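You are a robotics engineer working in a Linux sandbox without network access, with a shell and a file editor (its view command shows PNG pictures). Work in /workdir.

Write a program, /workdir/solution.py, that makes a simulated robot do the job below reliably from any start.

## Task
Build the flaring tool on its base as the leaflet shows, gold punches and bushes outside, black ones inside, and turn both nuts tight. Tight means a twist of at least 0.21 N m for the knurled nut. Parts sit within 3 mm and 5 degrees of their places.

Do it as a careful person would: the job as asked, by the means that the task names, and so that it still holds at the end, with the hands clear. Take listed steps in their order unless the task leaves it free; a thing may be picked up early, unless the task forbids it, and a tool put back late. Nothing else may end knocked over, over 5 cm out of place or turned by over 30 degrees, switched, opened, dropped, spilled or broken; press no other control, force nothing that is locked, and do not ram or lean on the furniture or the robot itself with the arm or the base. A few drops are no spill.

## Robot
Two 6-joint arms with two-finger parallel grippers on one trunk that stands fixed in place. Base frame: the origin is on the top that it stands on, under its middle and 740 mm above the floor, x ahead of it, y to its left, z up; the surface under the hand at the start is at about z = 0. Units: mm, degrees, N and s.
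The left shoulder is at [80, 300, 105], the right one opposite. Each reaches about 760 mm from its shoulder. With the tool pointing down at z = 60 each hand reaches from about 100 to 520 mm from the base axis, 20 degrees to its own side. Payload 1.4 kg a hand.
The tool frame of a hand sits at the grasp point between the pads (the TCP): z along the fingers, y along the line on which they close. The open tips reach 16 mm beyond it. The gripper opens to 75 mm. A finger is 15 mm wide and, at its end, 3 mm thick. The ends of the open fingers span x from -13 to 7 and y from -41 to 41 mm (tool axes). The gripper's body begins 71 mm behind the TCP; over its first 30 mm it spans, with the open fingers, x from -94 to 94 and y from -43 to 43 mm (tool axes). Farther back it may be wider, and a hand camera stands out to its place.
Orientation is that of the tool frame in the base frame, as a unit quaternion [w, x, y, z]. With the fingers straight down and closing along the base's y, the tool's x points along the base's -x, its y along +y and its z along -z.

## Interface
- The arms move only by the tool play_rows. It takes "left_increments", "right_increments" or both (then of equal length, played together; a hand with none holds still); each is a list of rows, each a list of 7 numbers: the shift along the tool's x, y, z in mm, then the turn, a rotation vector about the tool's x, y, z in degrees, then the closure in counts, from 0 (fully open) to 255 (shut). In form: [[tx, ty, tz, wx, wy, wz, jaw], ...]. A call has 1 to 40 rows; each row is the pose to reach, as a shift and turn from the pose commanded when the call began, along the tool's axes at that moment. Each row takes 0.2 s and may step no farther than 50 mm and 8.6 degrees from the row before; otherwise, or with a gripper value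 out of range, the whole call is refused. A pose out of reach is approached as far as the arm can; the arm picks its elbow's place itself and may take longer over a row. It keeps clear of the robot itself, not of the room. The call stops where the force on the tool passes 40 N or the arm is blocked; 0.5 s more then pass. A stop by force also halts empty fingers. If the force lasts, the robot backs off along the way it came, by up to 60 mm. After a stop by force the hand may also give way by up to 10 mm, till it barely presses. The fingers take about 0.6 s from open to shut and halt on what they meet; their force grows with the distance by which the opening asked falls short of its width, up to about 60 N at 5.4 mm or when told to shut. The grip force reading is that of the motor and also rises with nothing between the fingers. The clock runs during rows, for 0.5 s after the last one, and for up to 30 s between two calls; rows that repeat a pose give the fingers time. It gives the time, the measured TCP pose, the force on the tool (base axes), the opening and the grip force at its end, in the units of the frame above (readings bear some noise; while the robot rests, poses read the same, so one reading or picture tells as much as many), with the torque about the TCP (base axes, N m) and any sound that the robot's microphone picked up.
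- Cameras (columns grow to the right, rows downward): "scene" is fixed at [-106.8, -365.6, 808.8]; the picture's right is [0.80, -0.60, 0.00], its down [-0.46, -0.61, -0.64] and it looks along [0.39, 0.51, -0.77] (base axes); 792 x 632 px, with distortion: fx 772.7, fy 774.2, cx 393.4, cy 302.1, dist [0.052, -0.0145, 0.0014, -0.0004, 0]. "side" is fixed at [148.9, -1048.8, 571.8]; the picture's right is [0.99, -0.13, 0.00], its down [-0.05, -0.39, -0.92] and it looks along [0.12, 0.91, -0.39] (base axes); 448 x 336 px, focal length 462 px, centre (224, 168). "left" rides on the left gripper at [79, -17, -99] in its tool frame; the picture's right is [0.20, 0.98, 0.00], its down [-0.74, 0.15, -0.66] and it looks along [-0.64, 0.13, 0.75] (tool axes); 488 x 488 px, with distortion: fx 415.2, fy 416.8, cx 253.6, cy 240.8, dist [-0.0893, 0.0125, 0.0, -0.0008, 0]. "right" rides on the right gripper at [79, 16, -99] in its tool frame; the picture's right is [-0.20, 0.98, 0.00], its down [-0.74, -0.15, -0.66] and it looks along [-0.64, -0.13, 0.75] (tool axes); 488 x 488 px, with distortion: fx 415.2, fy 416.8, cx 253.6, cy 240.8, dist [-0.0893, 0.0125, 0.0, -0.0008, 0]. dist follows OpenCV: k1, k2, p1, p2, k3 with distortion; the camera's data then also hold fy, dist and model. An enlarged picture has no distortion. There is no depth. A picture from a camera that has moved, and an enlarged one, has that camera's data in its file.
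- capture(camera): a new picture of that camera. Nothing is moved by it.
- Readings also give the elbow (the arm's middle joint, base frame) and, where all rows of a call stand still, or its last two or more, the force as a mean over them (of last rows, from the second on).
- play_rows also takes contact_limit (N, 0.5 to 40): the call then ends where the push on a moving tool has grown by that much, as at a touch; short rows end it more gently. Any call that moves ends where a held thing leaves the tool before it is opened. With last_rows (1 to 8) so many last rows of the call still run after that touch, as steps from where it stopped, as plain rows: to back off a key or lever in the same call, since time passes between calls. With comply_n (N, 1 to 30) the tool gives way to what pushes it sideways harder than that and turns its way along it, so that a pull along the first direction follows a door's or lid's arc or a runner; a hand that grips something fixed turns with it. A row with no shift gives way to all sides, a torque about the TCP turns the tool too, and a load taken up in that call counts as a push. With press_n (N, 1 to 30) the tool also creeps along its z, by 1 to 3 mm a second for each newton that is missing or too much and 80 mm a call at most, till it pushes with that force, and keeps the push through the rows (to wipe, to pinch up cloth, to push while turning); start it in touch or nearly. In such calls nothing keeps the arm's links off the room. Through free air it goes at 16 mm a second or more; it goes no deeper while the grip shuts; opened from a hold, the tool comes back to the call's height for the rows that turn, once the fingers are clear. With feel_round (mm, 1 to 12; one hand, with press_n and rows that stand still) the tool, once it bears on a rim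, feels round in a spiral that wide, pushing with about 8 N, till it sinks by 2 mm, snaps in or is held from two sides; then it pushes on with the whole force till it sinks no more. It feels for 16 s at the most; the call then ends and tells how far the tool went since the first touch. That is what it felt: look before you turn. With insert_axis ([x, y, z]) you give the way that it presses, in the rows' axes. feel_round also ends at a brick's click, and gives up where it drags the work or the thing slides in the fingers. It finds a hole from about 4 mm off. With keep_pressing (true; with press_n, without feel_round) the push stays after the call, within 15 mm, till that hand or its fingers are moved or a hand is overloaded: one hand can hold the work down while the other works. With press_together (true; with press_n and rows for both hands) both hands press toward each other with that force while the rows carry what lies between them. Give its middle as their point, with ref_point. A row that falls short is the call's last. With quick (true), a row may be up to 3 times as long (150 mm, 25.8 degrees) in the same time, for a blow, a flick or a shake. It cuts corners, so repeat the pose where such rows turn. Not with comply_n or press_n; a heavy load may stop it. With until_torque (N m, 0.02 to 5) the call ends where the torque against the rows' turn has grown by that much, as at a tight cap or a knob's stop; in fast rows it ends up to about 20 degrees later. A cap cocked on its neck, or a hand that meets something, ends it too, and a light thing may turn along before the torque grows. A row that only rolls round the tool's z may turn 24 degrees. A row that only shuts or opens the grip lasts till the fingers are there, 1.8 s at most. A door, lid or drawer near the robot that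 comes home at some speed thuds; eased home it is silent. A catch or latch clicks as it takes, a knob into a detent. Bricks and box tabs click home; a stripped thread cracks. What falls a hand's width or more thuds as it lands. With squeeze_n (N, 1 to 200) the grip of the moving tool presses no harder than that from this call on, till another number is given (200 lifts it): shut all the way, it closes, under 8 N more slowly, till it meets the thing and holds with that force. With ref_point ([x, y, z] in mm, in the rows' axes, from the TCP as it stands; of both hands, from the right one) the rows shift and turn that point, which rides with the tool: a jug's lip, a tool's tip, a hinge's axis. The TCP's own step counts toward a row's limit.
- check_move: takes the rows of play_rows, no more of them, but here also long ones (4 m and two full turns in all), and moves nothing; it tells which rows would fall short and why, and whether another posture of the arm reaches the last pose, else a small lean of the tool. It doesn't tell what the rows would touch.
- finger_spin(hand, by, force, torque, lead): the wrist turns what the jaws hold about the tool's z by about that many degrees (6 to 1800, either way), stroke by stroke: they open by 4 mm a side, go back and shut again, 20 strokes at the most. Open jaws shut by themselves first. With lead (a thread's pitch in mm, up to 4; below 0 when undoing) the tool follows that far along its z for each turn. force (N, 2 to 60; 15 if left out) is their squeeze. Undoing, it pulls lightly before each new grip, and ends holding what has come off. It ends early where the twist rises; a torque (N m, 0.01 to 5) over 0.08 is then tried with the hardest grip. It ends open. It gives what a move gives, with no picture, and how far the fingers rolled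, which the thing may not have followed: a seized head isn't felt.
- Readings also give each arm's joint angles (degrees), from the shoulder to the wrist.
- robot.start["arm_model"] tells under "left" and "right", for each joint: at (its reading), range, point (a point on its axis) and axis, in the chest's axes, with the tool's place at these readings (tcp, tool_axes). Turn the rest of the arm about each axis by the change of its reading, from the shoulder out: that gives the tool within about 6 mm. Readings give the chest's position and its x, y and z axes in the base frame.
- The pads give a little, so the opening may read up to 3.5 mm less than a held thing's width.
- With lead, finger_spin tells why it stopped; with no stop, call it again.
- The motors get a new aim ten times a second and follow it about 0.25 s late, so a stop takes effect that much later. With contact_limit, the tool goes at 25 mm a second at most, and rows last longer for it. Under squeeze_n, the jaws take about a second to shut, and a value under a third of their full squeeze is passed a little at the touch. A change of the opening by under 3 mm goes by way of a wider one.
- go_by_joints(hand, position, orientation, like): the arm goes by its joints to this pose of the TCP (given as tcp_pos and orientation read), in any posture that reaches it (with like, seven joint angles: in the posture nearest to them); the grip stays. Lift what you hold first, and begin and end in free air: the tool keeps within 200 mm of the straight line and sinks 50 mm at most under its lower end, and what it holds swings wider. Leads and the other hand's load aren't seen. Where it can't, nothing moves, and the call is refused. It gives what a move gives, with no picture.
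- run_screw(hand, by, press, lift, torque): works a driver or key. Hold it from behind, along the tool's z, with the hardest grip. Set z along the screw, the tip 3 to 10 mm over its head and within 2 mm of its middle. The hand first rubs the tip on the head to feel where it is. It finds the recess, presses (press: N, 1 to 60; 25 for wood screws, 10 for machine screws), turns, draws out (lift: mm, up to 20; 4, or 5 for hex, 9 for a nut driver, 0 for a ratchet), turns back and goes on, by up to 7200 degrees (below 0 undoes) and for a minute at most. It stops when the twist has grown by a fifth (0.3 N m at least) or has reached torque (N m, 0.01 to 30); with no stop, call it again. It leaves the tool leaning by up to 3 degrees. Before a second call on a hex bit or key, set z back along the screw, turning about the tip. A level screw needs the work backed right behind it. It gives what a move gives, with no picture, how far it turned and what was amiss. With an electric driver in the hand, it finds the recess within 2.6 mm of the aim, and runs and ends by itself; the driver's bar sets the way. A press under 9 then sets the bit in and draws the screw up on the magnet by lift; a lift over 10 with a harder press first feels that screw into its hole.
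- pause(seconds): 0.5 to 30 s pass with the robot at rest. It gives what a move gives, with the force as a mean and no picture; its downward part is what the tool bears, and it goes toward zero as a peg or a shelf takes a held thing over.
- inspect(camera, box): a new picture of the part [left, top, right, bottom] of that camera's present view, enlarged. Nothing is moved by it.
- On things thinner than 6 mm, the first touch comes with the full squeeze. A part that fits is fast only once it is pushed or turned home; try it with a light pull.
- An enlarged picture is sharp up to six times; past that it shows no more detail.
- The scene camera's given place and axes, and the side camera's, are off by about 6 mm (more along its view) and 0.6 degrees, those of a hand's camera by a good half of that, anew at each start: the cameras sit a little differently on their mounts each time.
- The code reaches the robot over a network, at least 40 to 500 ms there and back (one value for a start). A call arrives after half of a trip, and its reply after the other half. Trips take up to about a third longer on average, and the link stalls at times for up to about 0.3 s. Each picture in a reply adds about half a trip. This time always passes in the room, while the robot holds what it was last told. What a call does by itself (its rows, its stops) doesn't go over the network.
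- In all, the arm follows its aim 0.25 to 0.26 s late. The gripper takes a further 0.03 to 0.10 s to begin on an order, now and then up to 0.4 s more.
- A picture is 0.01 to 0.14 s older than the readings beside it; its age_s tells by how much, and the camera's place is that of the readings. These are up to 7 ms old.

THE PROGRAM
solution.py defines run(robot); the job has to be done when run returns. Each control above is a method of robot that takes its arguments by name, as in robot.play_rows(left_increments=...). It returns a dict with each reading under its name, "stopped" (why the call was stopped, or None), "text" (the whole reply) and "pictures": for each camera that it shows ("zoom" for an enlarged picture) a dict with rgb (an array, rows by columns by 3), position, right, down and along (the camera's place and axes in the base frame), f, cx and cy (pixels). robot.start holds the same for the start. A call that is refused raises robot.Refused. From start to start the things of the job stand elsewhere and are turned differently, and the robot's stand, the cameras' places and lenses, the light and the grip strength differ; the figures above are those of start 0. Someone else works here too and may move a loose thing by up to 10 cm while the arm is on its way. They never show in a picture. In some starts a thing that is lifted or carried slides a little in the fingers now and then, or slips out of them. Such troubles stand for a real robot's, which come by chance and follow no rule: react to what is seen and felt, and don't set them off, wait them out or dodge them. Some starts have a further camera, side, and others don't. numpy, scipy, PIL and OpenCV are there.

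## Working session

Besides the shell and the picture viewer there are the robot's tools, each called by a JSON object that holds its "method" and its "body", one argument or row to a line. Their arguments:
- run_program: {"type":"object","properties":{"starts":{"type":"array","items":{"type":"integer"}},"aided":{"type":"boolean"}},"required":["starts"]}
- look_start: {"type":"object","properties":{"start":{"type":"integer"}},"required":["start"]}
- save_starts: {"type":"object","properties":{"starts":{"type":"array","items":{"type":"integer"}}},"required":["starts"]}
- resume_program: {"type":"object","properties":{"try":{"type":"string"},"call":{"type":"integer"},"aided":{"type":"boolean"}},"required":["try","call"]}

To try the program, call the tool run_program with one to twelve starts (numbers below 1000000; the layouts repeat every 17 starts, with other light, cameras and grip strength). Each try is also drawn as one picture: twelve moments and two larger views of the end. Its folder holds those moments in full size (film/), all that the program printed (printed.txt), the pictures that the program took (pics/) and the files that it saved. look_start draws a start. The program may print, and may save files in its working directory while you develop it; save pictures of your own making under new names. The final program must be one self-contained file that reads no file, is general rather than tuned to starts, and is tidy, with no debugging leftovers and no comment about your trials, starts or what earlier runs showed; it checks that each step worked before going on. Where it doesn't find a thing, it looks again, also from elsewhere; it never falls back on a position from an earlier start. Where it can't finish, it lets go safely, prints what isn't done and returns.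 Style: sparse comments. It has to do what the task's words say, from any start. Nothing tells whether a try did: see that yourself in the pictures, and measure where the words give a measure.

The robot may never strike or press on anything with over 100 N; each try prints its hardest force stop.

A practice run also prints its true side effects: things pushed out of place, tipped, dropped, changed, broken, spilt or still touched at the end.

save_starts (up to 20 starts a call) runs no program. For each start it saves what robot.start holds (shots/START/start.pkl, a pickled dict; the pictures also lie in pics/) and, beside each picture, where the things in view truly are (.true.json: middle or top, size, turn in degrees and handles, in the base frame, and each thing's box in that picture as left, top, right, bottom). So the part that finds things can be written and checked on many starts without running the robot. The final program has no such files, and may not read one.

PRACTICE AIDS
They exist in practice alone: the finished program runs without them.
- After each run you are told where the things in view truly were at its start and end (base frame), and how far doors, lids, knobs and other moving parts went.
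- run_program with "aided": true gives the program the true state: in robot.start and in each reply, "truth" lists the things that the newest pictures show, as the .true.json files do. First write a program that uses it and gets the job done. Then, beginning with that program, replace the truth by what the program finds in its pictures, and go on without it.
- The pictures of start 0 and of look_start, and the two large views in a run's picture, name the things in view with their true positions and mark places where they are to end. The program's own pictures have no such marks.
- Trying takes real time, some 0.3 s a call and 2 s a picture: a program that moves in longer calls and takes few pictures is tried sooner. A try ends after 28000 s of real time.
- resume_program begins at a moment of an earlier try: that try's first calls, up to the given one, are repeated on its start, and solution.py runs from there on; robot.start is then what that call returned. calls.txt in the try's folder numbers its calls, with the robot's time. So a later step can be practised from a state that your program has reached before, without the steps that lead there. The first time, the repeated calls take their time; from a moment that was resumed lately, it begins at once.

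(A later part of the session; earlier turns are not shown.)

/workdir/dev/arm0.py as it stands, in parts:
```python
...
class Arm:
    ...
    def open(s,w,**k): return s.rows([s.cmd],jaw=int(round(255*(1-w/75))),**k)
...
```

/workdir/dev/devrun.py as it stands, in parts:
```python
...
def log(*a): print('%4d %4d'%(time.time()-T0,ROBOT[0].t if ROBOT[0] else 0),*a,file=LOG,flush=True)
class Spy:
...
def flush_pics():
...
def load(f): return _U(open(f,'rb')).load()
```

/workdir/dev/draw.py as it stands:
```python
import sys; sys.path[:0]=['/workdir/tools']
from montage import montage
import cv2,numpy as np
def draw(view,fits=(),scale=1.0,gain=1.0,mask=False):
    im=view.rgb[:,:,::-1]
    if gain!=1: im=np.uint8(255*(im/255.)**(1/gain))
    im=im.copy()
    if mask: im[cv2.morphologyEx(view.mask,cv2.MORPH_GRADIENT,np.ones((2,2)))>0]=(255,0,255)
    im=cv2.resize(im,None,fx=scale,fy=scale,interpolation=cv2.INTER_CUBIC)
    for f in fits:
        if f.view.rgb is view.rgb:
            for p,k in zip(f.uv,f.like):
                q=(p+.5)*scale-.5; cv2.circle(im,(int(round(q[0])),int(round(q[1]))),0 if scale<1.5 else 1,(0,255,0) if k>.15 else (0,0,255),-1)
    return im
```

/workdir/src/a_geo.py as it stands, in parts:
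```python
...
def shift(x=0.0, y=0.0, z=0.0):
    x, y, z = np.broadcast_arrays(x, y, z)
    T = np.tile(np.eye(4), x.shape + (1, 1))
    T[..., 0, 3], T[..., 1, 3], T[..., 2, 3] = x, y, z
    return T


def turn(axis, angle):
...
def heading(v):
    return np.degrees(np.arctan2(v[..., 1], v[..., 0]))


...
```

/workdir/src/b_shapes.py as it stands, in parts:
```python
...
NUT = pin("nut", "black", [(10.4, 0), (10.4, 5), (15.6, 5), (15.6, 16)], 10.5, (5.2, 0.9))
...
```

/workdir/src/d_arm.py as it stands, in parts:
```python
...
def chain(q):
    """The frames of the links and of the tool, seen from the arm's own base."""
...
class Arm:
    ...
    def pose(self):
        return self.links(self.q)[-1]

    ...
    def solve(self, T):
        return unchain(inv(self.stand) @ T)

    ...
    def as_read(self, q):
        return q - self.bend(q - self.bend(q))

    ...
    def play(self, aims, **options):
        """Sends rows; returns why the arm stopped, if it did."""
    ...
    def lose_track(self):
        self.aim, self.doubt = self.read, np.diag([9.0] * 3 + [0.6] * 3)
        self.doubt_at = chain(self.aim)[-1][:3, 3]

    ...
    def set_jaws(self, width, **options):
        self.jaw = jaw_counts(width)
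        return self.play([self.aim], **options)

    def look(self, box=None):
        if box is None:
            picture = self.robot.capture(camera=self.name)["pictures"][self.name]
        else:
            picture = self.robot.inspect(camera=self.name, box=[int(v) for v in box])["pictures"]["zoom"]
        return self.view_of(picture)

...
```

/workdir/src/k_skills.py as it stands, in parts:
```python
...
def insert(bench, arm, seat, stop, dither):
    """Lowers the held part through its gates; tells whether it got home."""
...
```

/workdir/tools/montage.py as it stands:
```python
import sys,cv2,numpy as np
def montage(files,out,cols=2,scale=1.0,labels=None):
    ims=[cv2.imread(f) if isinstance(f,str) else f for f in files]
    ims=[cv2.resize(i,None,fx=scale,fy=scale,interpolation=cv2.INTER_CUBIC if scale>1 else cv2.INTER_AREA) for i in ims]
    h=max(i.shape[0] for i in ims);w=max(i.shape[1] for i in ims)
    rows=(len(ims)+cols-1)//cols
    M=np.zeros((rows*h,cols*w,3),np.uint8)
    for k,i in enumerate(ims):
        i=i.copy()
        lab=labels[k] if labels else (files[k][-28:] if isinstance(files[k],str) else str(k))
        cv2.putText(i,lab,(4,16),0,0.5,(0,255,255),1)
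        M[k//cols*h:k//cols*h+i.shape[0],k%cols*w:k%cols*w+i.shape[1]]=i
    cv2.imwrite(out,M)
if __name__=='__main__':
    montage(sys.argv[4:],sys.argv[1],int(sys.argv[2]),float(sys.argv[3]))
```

```bash
cd /workdir; cut -c1-190 runs/024_start14/log.txt | grep -v 'fit#'
```

```text
  81  693    STOP play_rows 433 stopped in row 9 (left hand): the force on the tool changed by as much as was asked; the commanded pose now lies on the row's line, as far along as the tool g
  81  693 down 433 [279.7  95.7 126.7] [-34.6   4.5 100.4  75.3   0.2 -97.8] [0.0, 0.1, -0.9] [0.12, 0.14, -0.02] 31.0
  81  693 [280.2  96.2 110.7]
  81  693 span 235 [ -34.4    4.    99.8   77.1    0.7 -104.4]
 104  699 first 434 [281.4  96.5 125.9] [-50.    9.   95.3  76.5   1.5  76.3] [1.0, -3.6, 4.1] [0.12, -0.03, 0.07] 31.0
 110  706 nut [280.3  96.7 109.7] 0.2106375769906796
 116  712 grip 441 [280.2  96.7 131.4] [ -34.3    4.   100.    77.     0.7 -104.4] [1.9, -2.1, -0.5] [-0.02, 0.06, -0.03] 30.6
 143  719 turned 442 [280.6  96.2 130. ] [-50.    2.7 101.3  76.8   0.9 114.2] [2.2, -2.5, 3.2] [-0.07, -0.07, 0.08] 30.4
 143  719    off [ 0.3 -0.5 -1.2]
 149  728 nut [280.5  96.6 108.8] 0.22908444179418475
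 153  731 grip 447 [280.7  96.9 129.8] [ -34.2    4.1  100.2   76.6    0.6 -104. ] [0.1, -0.7, 0.2] [0.04, -0.03, 0.03] 30.6
 178  739 turned 448 [280.9  96.3 128.9] [-49.9   2.6 101.7  76.4   1.  114.6] [0.4, -1.1, 1.6] [0.03, -0.04, 0.05] 30.4
 178  739    off [ 0.3 -0.3 -1.4]
 186  748 nut [280.7  97.  107.8] 0.39839952866235484
 190  751 grip 453 [280.5  96.9 128.4] [ -34.3    4.1  100.5   76.4    0.6 -104.1] [-2.6, 2.7, -0.1] [0.01, -0.01, -0.01] 30.9
 218  758 turned 454 [280.3  96.3 127.6] [-49.9   2.5 102.1  76.1   1.1 114.7] [-1.0, -0.6, -0.9] [0.02, -0.08, 0.03] 30.9
 218  758    off [-0.5 -0.7 -1.7]
 224  767 nut [280.1  96.2 106.8] 0.356416221861181
 227  771 grip 460 [280.2  96.3 128.8] [ -34.4    4.1  100.5   76.4    0.7 -104.3] [-3.1, 1.4, -0.2] [-0.1, -0.08, 0.03] 31.0
 253  778 turned 461 [280.7  96.  127.3] [-50.1   2.7 102.   76.1   0.8 114.3] [1.9, -2.8, 2.8] [-0.19, -0.06, 0.05] 31.0
 253  778    off [ 0.6 -0.2 -1. ]
 259  787 nut [280.2  96.1 105.9] 0.4788880417735922
 262  790 grip 466 [280.   96.1 127.2] [ -34.4    4.1  100.8   76.     0.7 -104.2] [0.2, -1.0, -0.8] [0.08, 0.02, 0.03] 31.0
 286  797 turned 467 [281.2  96.2 126.1] [-50.1   2.8 102.2  75.8   0.7 114.4] [0.5, -3.2, 2.7] [-0.1, -0.11, 0.07] 31.0
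 286  797    off [ 1.   0.1 -1.3]
 292  806 nut [279.9  96.2 104.9] 0.410690581974139
 294  809 grip 472 [280.2  95.7 125.9] [ -34.4    4.   101.3   75.5    0.8 -104.4] [-0.9, -0.2, -0.3] [0.07, 0.1, 0.0] 30.7
 321  816 turned 473 [281.6  96.3 125. ] [-50.    2.6 102.7  75.3   0.7 114.6] [-3.6, 3.4, -0.1] [-0.22, -0.24, 0.06] 30.6
 321  816    off [ 1.7  0.1 -1.5]
 327  825 nut [280.7  97.1 103.9] 0.28958399984201777
 330  828 grip 478 [280.6  96.9 124.9] [ -34.2    3.9  101.6   75.3    0.8 -104. ] [-1.0, 0.3, 0.4] [-0.02, -0.05, 0.01] 30.6
 357  835 turned 479 [280.7  96.5 124. ] [-49.9   2.5 103.   75.2   1.  114.7] [0.6, -2.9, 2.2] [-0.15, 0.0, 0.06] 30.6
 357  835    off [-0.1 -0.7 -1.4]
 364  844 nut [280.2  96.3 103.2] 0.4464645422503009
 368  848 grip 485 [279.9  95.8 125. ] [ -34.5    4.   101.4   75.4    0.7 -104.3] [0.0, -0.1, 1.5] [-0.05, -0.01, 0.05] 30.9
 395  856 turned 486 [280.8  96.  124. ] [-50.    2.7 102.7  75.3   0.8 114.4] [1.9, -2.5, 1.5] [-0.21, -0.1, 0.11] 30.7
 395  856    off [ 0.6 -0.2 -0.7]
 401  864 nut [280.   96.2 102.2] 0.6130221776441632
 404  867 grip 491 [280.3  96.2 123.1] [ -34.4    4.1  101.7   75.1    0.7 -104.3] [-0.3, 0.3, -0.9] [0.01, -0.04, 0.01] 31.0
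 420  872    STOP play_rows 492 stopped in row 17 (left hand): the torque grew by the amount asked; the commanded pose is now the measured one
 420  872 turned 492 [281.7  94.7 123.4] [-43.   16.8  86.5  76.9   0.3   1.7] [2.3, -1.7, 2.2] [0.03, 0.02, -0.06] 30.4
 420  872    off [ 2.  -1.5 -0.3]
 426  874 pause 493 [281.7  94.7 123.4] [-43.   16.8  86.5  76.9   0.3   1.7] [2.5, -0.9, 1.5] [-0.01, 0.03, 0.0] 30.4
 431  880 nut [280.6  96.4 102.2] 0.8368747276795975
 434  884 grip 499 [279.8  96.  123.8] [ -34.4    3.8  101.9   75.     0.8 -104.4] [0.5, 0.4, 0.0] [-0.09, 0.04, -0.04] 30.7
 442  886    STOP play_rows 500 stopped in row 6 (left hand): the torque grew by the amount asked; the commanded pose is now the measured one
 442  886 turned 500 [281.2  96.9 123.7] [-34.2   9.   96.2  76.    0.7 -76.2] [3.0, -1.7, 2.0] [0.05, -0.04, -0.09] 30.7
 442  886    off [0.5 0.6 0. ]
 447  888 pause 501 [281.1  96.9 123.7] [-34.2   9.   96.2  76.    0.7 -76.2] [2.3, -1.9, 1.1] [0.03, 0.03, -0.05] 30.7
 450  892 nut [280.   95.8 102. ] 0.8264156848786016
 453  895 grip 506 [280.2  96.2 123.4] [ -34.4    3.9  101.9   75.     0.7 -104.9] [0.6, 1.1, 0.4] [0.02, 0.01, 0.02] 30.7
 461  897    STOP play_rows 507 stopped in row 6 (left hand): the torque grew by the amount asked; the commanded pose is now the measured one
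 461  897 turned 507 [281.   97.  123.6] [-34.3   8.6  96.6  75.9   0.3 -78.3] [3.5, -2.3, 1.5] [0.04, 0.04, -0.13] 30.6
 461  897    off [1.  1.4 0.1]
 468  899 pause 508 [280.9  97.  123.6] [-34.3   8.6  96.6  75.9   0.3 -78.3] [3.0, -1.6, 2.1] [0.12, 0.1, -0.08] 30.6
```

```bash
cd /workdir; ls runs/024_start14/state; cat > solution.py <<'E'
import sys; sys.path.insert(0,'/workdir/dev')
from devrun import *
from k_skills import *
def run(robot):
    robot=Spy(robot); robot.n=507
    b=load('/workdir/runs/024_start14/state/507.pkl')
    try:
        arm=b.arms[0]; nut=arm.held; G=shift(z=11)@DOWN@shift(z=-NUT.grip); centre=nut.T[:3,3].copy(); arm.lose_track()
        def st(tag): log(tag,robot.n,arm.pose[:3,3],'yaw',heading(arm.pose[:2,0]).round(1),'aim',heading(chain(arm.aim)[-1][:2,0]).round(1),heading(chain(arm.read)[-1][:2,0]).round(1),arm.reply['left_contact_force'],arm.reply['left_moment'],arm.width,arm.reply['left_finger_force'])
        def arc(T0,c,deg,n):
            return [arm.as_read(q) for q in arm.solve(np.array([shift(*c)@turn(2,-deg*f)@shift(*-c)@T0 for f in np.arange(1,n+1)/n]))]
        for sq in (30,200):
            arm.set_jaws(43); arm.set_jaws(0,squeeze_n=sq); st('grip'); T0=arm.pose; A=arc(T0,centre,20,10)
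            for a in A:
                arm.play([a]); st('step')
            arm.look()
    except Exception: log(traceback.format_exc())
    finally: flush_pics()
E
```

```text
442.pkl
448.pkl
454.pkl
461.pkl
467.pkl
473.pkl
479.pkl
486.pkl
492.pkl
500.pkl
507.pkl
```

{"method": "resume_program", "body": {
  "try": "024_start14",
  "call": 507
}}

```text
start 14: the program ran to its end; ended at 923 s after 26 calls; force stops 0; side effects: ft nut1 is still touched; picture: runs/025_start14/film.png
truly, at the start (base frame, mm): tool base middle [225.0, 53.0, 58.0], turned -147.0 degrees; die plate middle [214.0, -181.0, 7.0], turned -62.0 degrees; punch plate middle [419.0, -324.0, 29.0], turned -111.0 degrees; backing plate middle [499.0, -354.0, 26.0], turned -111.0 degrees; gold die bush middle [304.0, 355.0, 34.0], turned -92.0 degrees; gold punch middle [376.0, 500.0, 5.0], turned 79.0 degrees; black die bush middle [301.0, 252.0, 34.0], turned -92.0 degrees; black punch middle [444.0, 408.0, 5.0], turned 103.0 degrees; black die bush middle [299.0, 200.0, 34.0], turned -92.0 degrees; black punch middle [629.0, 355.0, 5.0], turned -19.0 degrees; gold die bush middle [302.0, 304.0, 34.0], turned -92.0 degrees; gold punch middle [566.0, 336.0, 5.0], turned 16.0 degrees; dowel pin middle [303.0, 412.0, 20.0], turned -33.0 degrees; brass collar middle [406.0, 300.0, 40.0], turned -92.0 degrees; die spring middle [458.0, 298.0, 54.0], turned -92.0 degrees; dowel pin middle [376.0, 436.0, 20.0], turned -156.0 degrees
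truly, at the end (base frame, mm): tool base middle [225.0, 53.0, 58.0], turned -147.0 degrees; die plate middle [225.0, 53.0, 29.0], turned -147.0 degrees; punch plate middle [225.0, 52.0, 77.0], turned -147.0 degrees; backing plate middle [225.0, 52.0, 88.0], turned -147.0 degrees; gold punch middle [376.0, 500.0, 5.0], turned 79.0 degrees; black punch middle [444.0, 408.0, 5.0], turned 103.0 degrees; brass collar middle [158.0, 9.0, 27.0], turned 48.0 degrees; die spring middle [158.0, 9.0, 51.0], turned -162.0 degrees; brass collar middle [292.0, 96.0, 27.0], turned 93.0 degrees; die spring middle [292.0, 97.0, 51.0], turned -137.0 degrees; knurled nut middle [460.0, 350.0, 43.0], turned -92.0 degrees; knurled nut middle [292.0, 96.0, 110.0], turned 93.0 degrees; tool parts block middle [380.0, 275.0, 21.0], turned -92.0 degrees; tool plate rest middle [419.0, -324.0, 11.0], turned -111.0 degrees; flaring tool leaflet middle [656.0, 82.0, 133.0], turned -92.0 degrees
```

```bash
cd /workdir; cut -c1-190 runs/025_start14/log.txt | grep -v 'fit#'
```

```text
 377  900 grip 509 [280.8  96.8 123.5] yaw -136.1 aim -131.5 -131.6 [0.1, 0.1, 1.1] [0.01, -0.04, 0.0] 30.6 26.9
 380  901 step 510 [280.8  96.7 123.4] yaw -136.2 aim -133.6 -131.7 [-5.5, 2.8, -0.4] [-0.18, -0.27, 0.28] 30.6 27.6
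 384  902 step 511 [281.   96.4 123.7] yaw -137.5 aim -135.6 -133.0 [3.3, -2.1, 3.0] [0.07, -0.06, 0.5] 30.6 28.0
 387  903 step 512 [281.   96.6 123.4] yaw -139.2 aim -137.6 -134.7 [-3.3, 2.2, 0.6] [0.08, -0.02, 0.44] 30.7 28.6
 390  903 step 513 [281.2  96.7 123.4] yaw -141.5 aim -139.6 -137.0 [-3.5, 1.7, 0.5] [0.06, -0.02, 0.46] 30.9 30.1
 393  904 step 514 [281.6  96.9 123.5] yaw -143.6 aim -141.6 -139.1 [-1.9, 1.0, 0.4] [0.06, -0.04, 0.33] 31.0 30.4
 396  905 step 515 [281.8  96.9 123.4] yaw -146.0 aim -143.6 -141.5 [-6.4, 3.7, 0.1] [-0.12, -0.19, 0.34] 31.0 31.1
 400  906 step 516 [281.6  96.6 123.6] yaw -148.0 aim -145.6 -143.5 [3.2, -2.5, 3.9] [0.01, -0.05, 0.34] 31.0 30.3
 403  908 step 517 [281.8  96.8 123.5] yaw -150.1 aim -147.6 -145.5 [-1.0, -0.3, -0.2] [0.12, 0.0, 0.31] 31.0 30.8
 407  909 step 518 [281.8  96.6 123.5] yaw -152.5 aim -149.6 -147.9 [-5.2, 2.7, -0.2] [-0.05, -0.12, 0.27] 31.0 30.3
 410  909 step 519 [282.3  96.8 123.4] yaw -154.7 aim -151.6 -150.2 [-5.0, 2.9, 0.1] [-0.05, -0.14, 0.24] 30.9 29.5
 417  912 grip 522 [281.7  96.7 123.5] yaw -155.7 aim -151.6 -151.1 [-2.6, 2.0, 0.8] [0.04, 0.02, 0.06] 30.6 50.8
 420  913 step 523 [282.1  97.  123.4] yaw -155.8 aim -153.1 -151.3 [-7.2, 3.9, 0.3] [-0.33, -0.42, 0.37] 30.6 51.0
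 424  914 step 524 [282.   96.5 123.7] yaw -157.3 aim -155.1 -152.8 [2.2, -2.0, 1.8] [0.07, -0.06, 0.35] 30.6 51.3
 427  915 step 525 [282.5  96.7 123.5] yaw -159.8 aim -157.1 -155.3 [-3.7, 4.0, 1.0] [-0.03, 0.03, 0.26] 30.2 51.4
 430  916 step 526 [282.8  96.5 123.6] yaw -161.0 aim -159.1 -156.4 [-5.0, 3.7, 0.1] [-0.17, -0.09, 0.4] 30.1 50.9
 434  917 step 527 [282.3  96.4 123.7] yaw -162.6 aim -161.1 -158.1 [-4.6, 4.2, -0.1] [-0.17, -0.19, 0.46] 30.1 51.0
 438  918 step 528 [282.3  96.1 123.7] yaw -163.9 aim -163.1 -159.4 [1.4, 1.8, 0.3] [-0.26, -0.09, 0.73] 30.1 50.7
 442  919 step 529 [282.5  96.  123.6] yaw -165.0 aim -165.1 -160.5 [-3.4, 4.4, -1.0] [-0.21, -0.03, 0.76] 30.1 50.6
 445  920 step 530 [282.6  96.1 123.6] yaw -166.3 aim -167.1 -161.8 [-2.4, 4.6, 0.0] [-0.23, -0.04, 0.92] 30.2 51.5
 449  921 step 531 [282.9  95.6 123.7] yaw -167.6 aim -169.1 -163.1 [-2.7, 5.9, -0.3] [-0.32, -0.16, 0.98] 30.2 50.9
 452  922 step 532 [283.3  95.4 123.7] yaw -169.6 aim -171.1 -165.0 [-3.4, 3.3, 0.0] [0.05, -0.13, 1.02] 30.6 51.5
```

```bash
cd /workdir
cat dev/mkviews.py dev/t_find.py; python - <<'E'
import pickle
s,L=pickle.load(open('/workdir/runs/014_start4/log.pkl','rb'))
print([(t,c) for t,c,*_ in L])
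E
python tools/montage.py /tmp/m.jpg 3 0.8 runs/014_start{3,4,9,13,15}/pics/004_scene.png runs/013_start1/pics/004_scene.png || ls runs/014_start3/pics
```

```text
import sys; sys.path[:0]=['/workdir/dev','/workdir/src']
from t_cal import *
out={}
for f in sorted(glob.glob('runs/01[34]*/log.pkl')):
    arms,cal,L=calibrate(f); s=int(f.split('start')[1].split('/')[0]); V=[]
    for tag,h,r,p,aim in L:
        if tag=='scene':
            for a in arms.values(): a.take(r)
            sol=[x for a in arms.values() for x in a.solids()]
        if tag in('scene','tile'): v=View(p)
        elif tag=='cal': arms[h].reply=r; v=arms[h].view_of(p); v.arm=h
        else: continue
        del v.tone; v.tag=tag; V.append(v)
    out[s]=(V,cal.pose(0),cal.pose(1),sol)
pickle.dump(out,open('/tmp/views.pkl','wb'))
import sys,time; sys.path[:0]=['/workdir/dev','/workdir/src']
from t_cal import *
from g_find import *
D=pickle.load(open('/tmp/views.pkl','rb'))
FIXED=[rod((0,0,0),(0,0,110),58),rod((0,0,60),(-170,0,560),30)]+[box((20,y-105,0),(100,y+105,5)) for y in (-300,300)]
AREA=(60,700,-650,700); ims=[]
for s,(V,B,A,sol) in D.items():
    lay=layout(s); t0=time.time()
    for v in V: v.tone=View({'f':1,'cx':0,'cy':0,'rgb':v.rgb},v.T).tone
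    S=V[:10]
    for v in S: v.paint([x.corners() for x in sol+FIXED],v.mask)
    x,y=grid(np.arange(120,520,8),np.arange(-330,500,8)); uv=S[0].project(np.stack([x,y,0*x],1)); u,w=uv[S[0].shows(uv)].astype(int).T
    for v in S: v.white=np.median(S[0].rgb[w,u],0)
    fits=[]; print('start',s); things=[]
    for shape,z in ((LEAFLET,0),(BOARD,0),(BASE,0),(RACK,0),(PUNCH_PLATE,10),(BACKING_PLATE,22),(DIE_PLATE,6)):
        out=[]
        for T in slab_guesses(S[0],shape,z,(480,680,-350,400) if shape is LEAFLET else AREA):
            for R in turn(2,[0,90,180,270] if shape is BOARD else [0]):
                g=[Thing(shape,T@R)]+([Thing(sh,T@R@shift(x,y,z)) for sh,x,y,z in BOARD_STOCK] if shape is BOARD else [])
                f=Fit(S[:1],g,(12,12,6,.7,.7,3),solids_of(things),reach=5,search=16,tries=spins(UP,4.5)); out.append((round(f.support,2),f.count,round(colour_share(S[:1],Thing(shape,f.T)),2),f))
        out.sort(key=lambda o:-o[0]); tr=[t for t in lay if NAMES[t['name']] is shape]
        print('  ',shape.name,[o[:3] for o in out[:3]],Thing(shape,out[0][3].T).centre.round() if out else None,tr[0]['centre'] if tr else '',round(time.time()-t0,1))
        if out: fits.append(out[0][3])
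    im=draw(S[0],fits,mask=True); ims.append(im)
    if s==9:
        lab=np.zeros_like(im)
        for c,k in dict(table=(120,120,120),wood=(0,80,160),gold=(0,255,255),red=(0,0,255),blue=(255,0,0),black=(60,0,60),steel=(255,200,150)).items(): lab[colour_map(S[0],c)]=k
        ims.append(lab)
montage(ims,'viz/m1.png',3,0.66)
[('scene', 'scene'), ('tile', 'scene'), ('tile', 'scene'), ('tile', 'scene'), ('tile', 'scene'), ('tile', 'scene'), ('tile', 'scene'), ('tile', 'scene'), ('tile', 'scene'), ('tile', 'scene'), ('cal', 'left'), ('tips', 'left'), ('cal', 'left'), ('cal', 'left'), ('cal', 'left'), ('cal', 'left'), ('cal', 'left'), ('cal', 'left'), ('cal', 'left'), ('cal', 'right'), ('tips', 'right'), ('cal', 'right'), ('cal', 'right'), ('cal', 'right'), ('cal', 'right'), ('cal', 'right'), ('cal', 'right'), ('cal', 'right')]
000_left.json
000_left.png
000_right.json
000_right.png
000_scene.json
000_scene.png
000_side.json
000_side.png
004_scene.json
004_scene.png
005_zoom.json
005_zoom.png
006_zoom.json
006_zoom.png
007_zoom.json
007_zoom.png
008_zoom.json
008_zoom.png
009_zoom.json
009_zoom.png
010_zoom.json
010_zoom.png
011_zoom.json
011_zoom.png
012_zoom.json
012_zoom.png
013_zoom.json
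013_zoom.png
015_left.json
015_left.png
016_zoom.json
016_zoom.png
019_left.json
019_left.png
022_left.json
022_left.png
024_left.json
024_left.png
027_left.json
027_left.png
029_left.json
029_left.png
032_left.json
032_left.png
034_left.json
034_left.png
039_right.json
039_right.png
040_zoom.json
040_zoom.png
043_right.json
043_right.png
046_right.json
046_right.png
048_right.json
048_right.png
051_right.json
051_right.png
053_right.json
053_right.png
056_right.json
056_right.png
058_right.json
058_right.png[ WARN:0@0.060] global loadsave.cpp:275 findDecoder imread_('runs/014_start9/pics/004_scene.png'): can't open/read file: check file path/integrity
Traceback (most recent call last):
  File "/workdir/tools/montage.py", line 15, in <module>
    montage(sys.argv[4:],sys.argv[1],int(sys.argv[2]),float(sys.argv[3]))
    ~~~~~~~^^^^^^^^^^^^^^^^^^^^^^^^^^^^^^^^^^^^^^^^^^^^^^^^^^^^^^^^^^^^^^
  File "/workdir/tools/montage.py", line 4, in montage
    ims=[cv2.resize(i,None,fx=scale,fy=scale,interpolation=cv2.INTER_CUBIC if scale>1 else cv2.INTER_AREA) for i in ims]
         ~~~~~~~~~~^^^^^^^^^^^^^^^^^^^^^^^^^^^^^^^^^^^^^^^^^^^^^^^^^^^^^^^^^^^^^^^^^^^^^^^^^^^^^^^^^^^^^^^
cv2.error: OpenCV(4.12.0) /io/opencv/modules/imgproc/src/resize.cpp:4208: error: (-215:Assertion failed) !ssize.empty() in function 'resize'
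```

```bash
cd /workdir; ls /tmp/views.pkl; python tools/montage.py /tmp/m.jpg 2 1.0 $(for r in 014_start4 014_start9 014_start13 013_start1; do ls runs/$r/pics/*_scene.png | tail -1; done)
```

```text
/tmp/views.pkl
```

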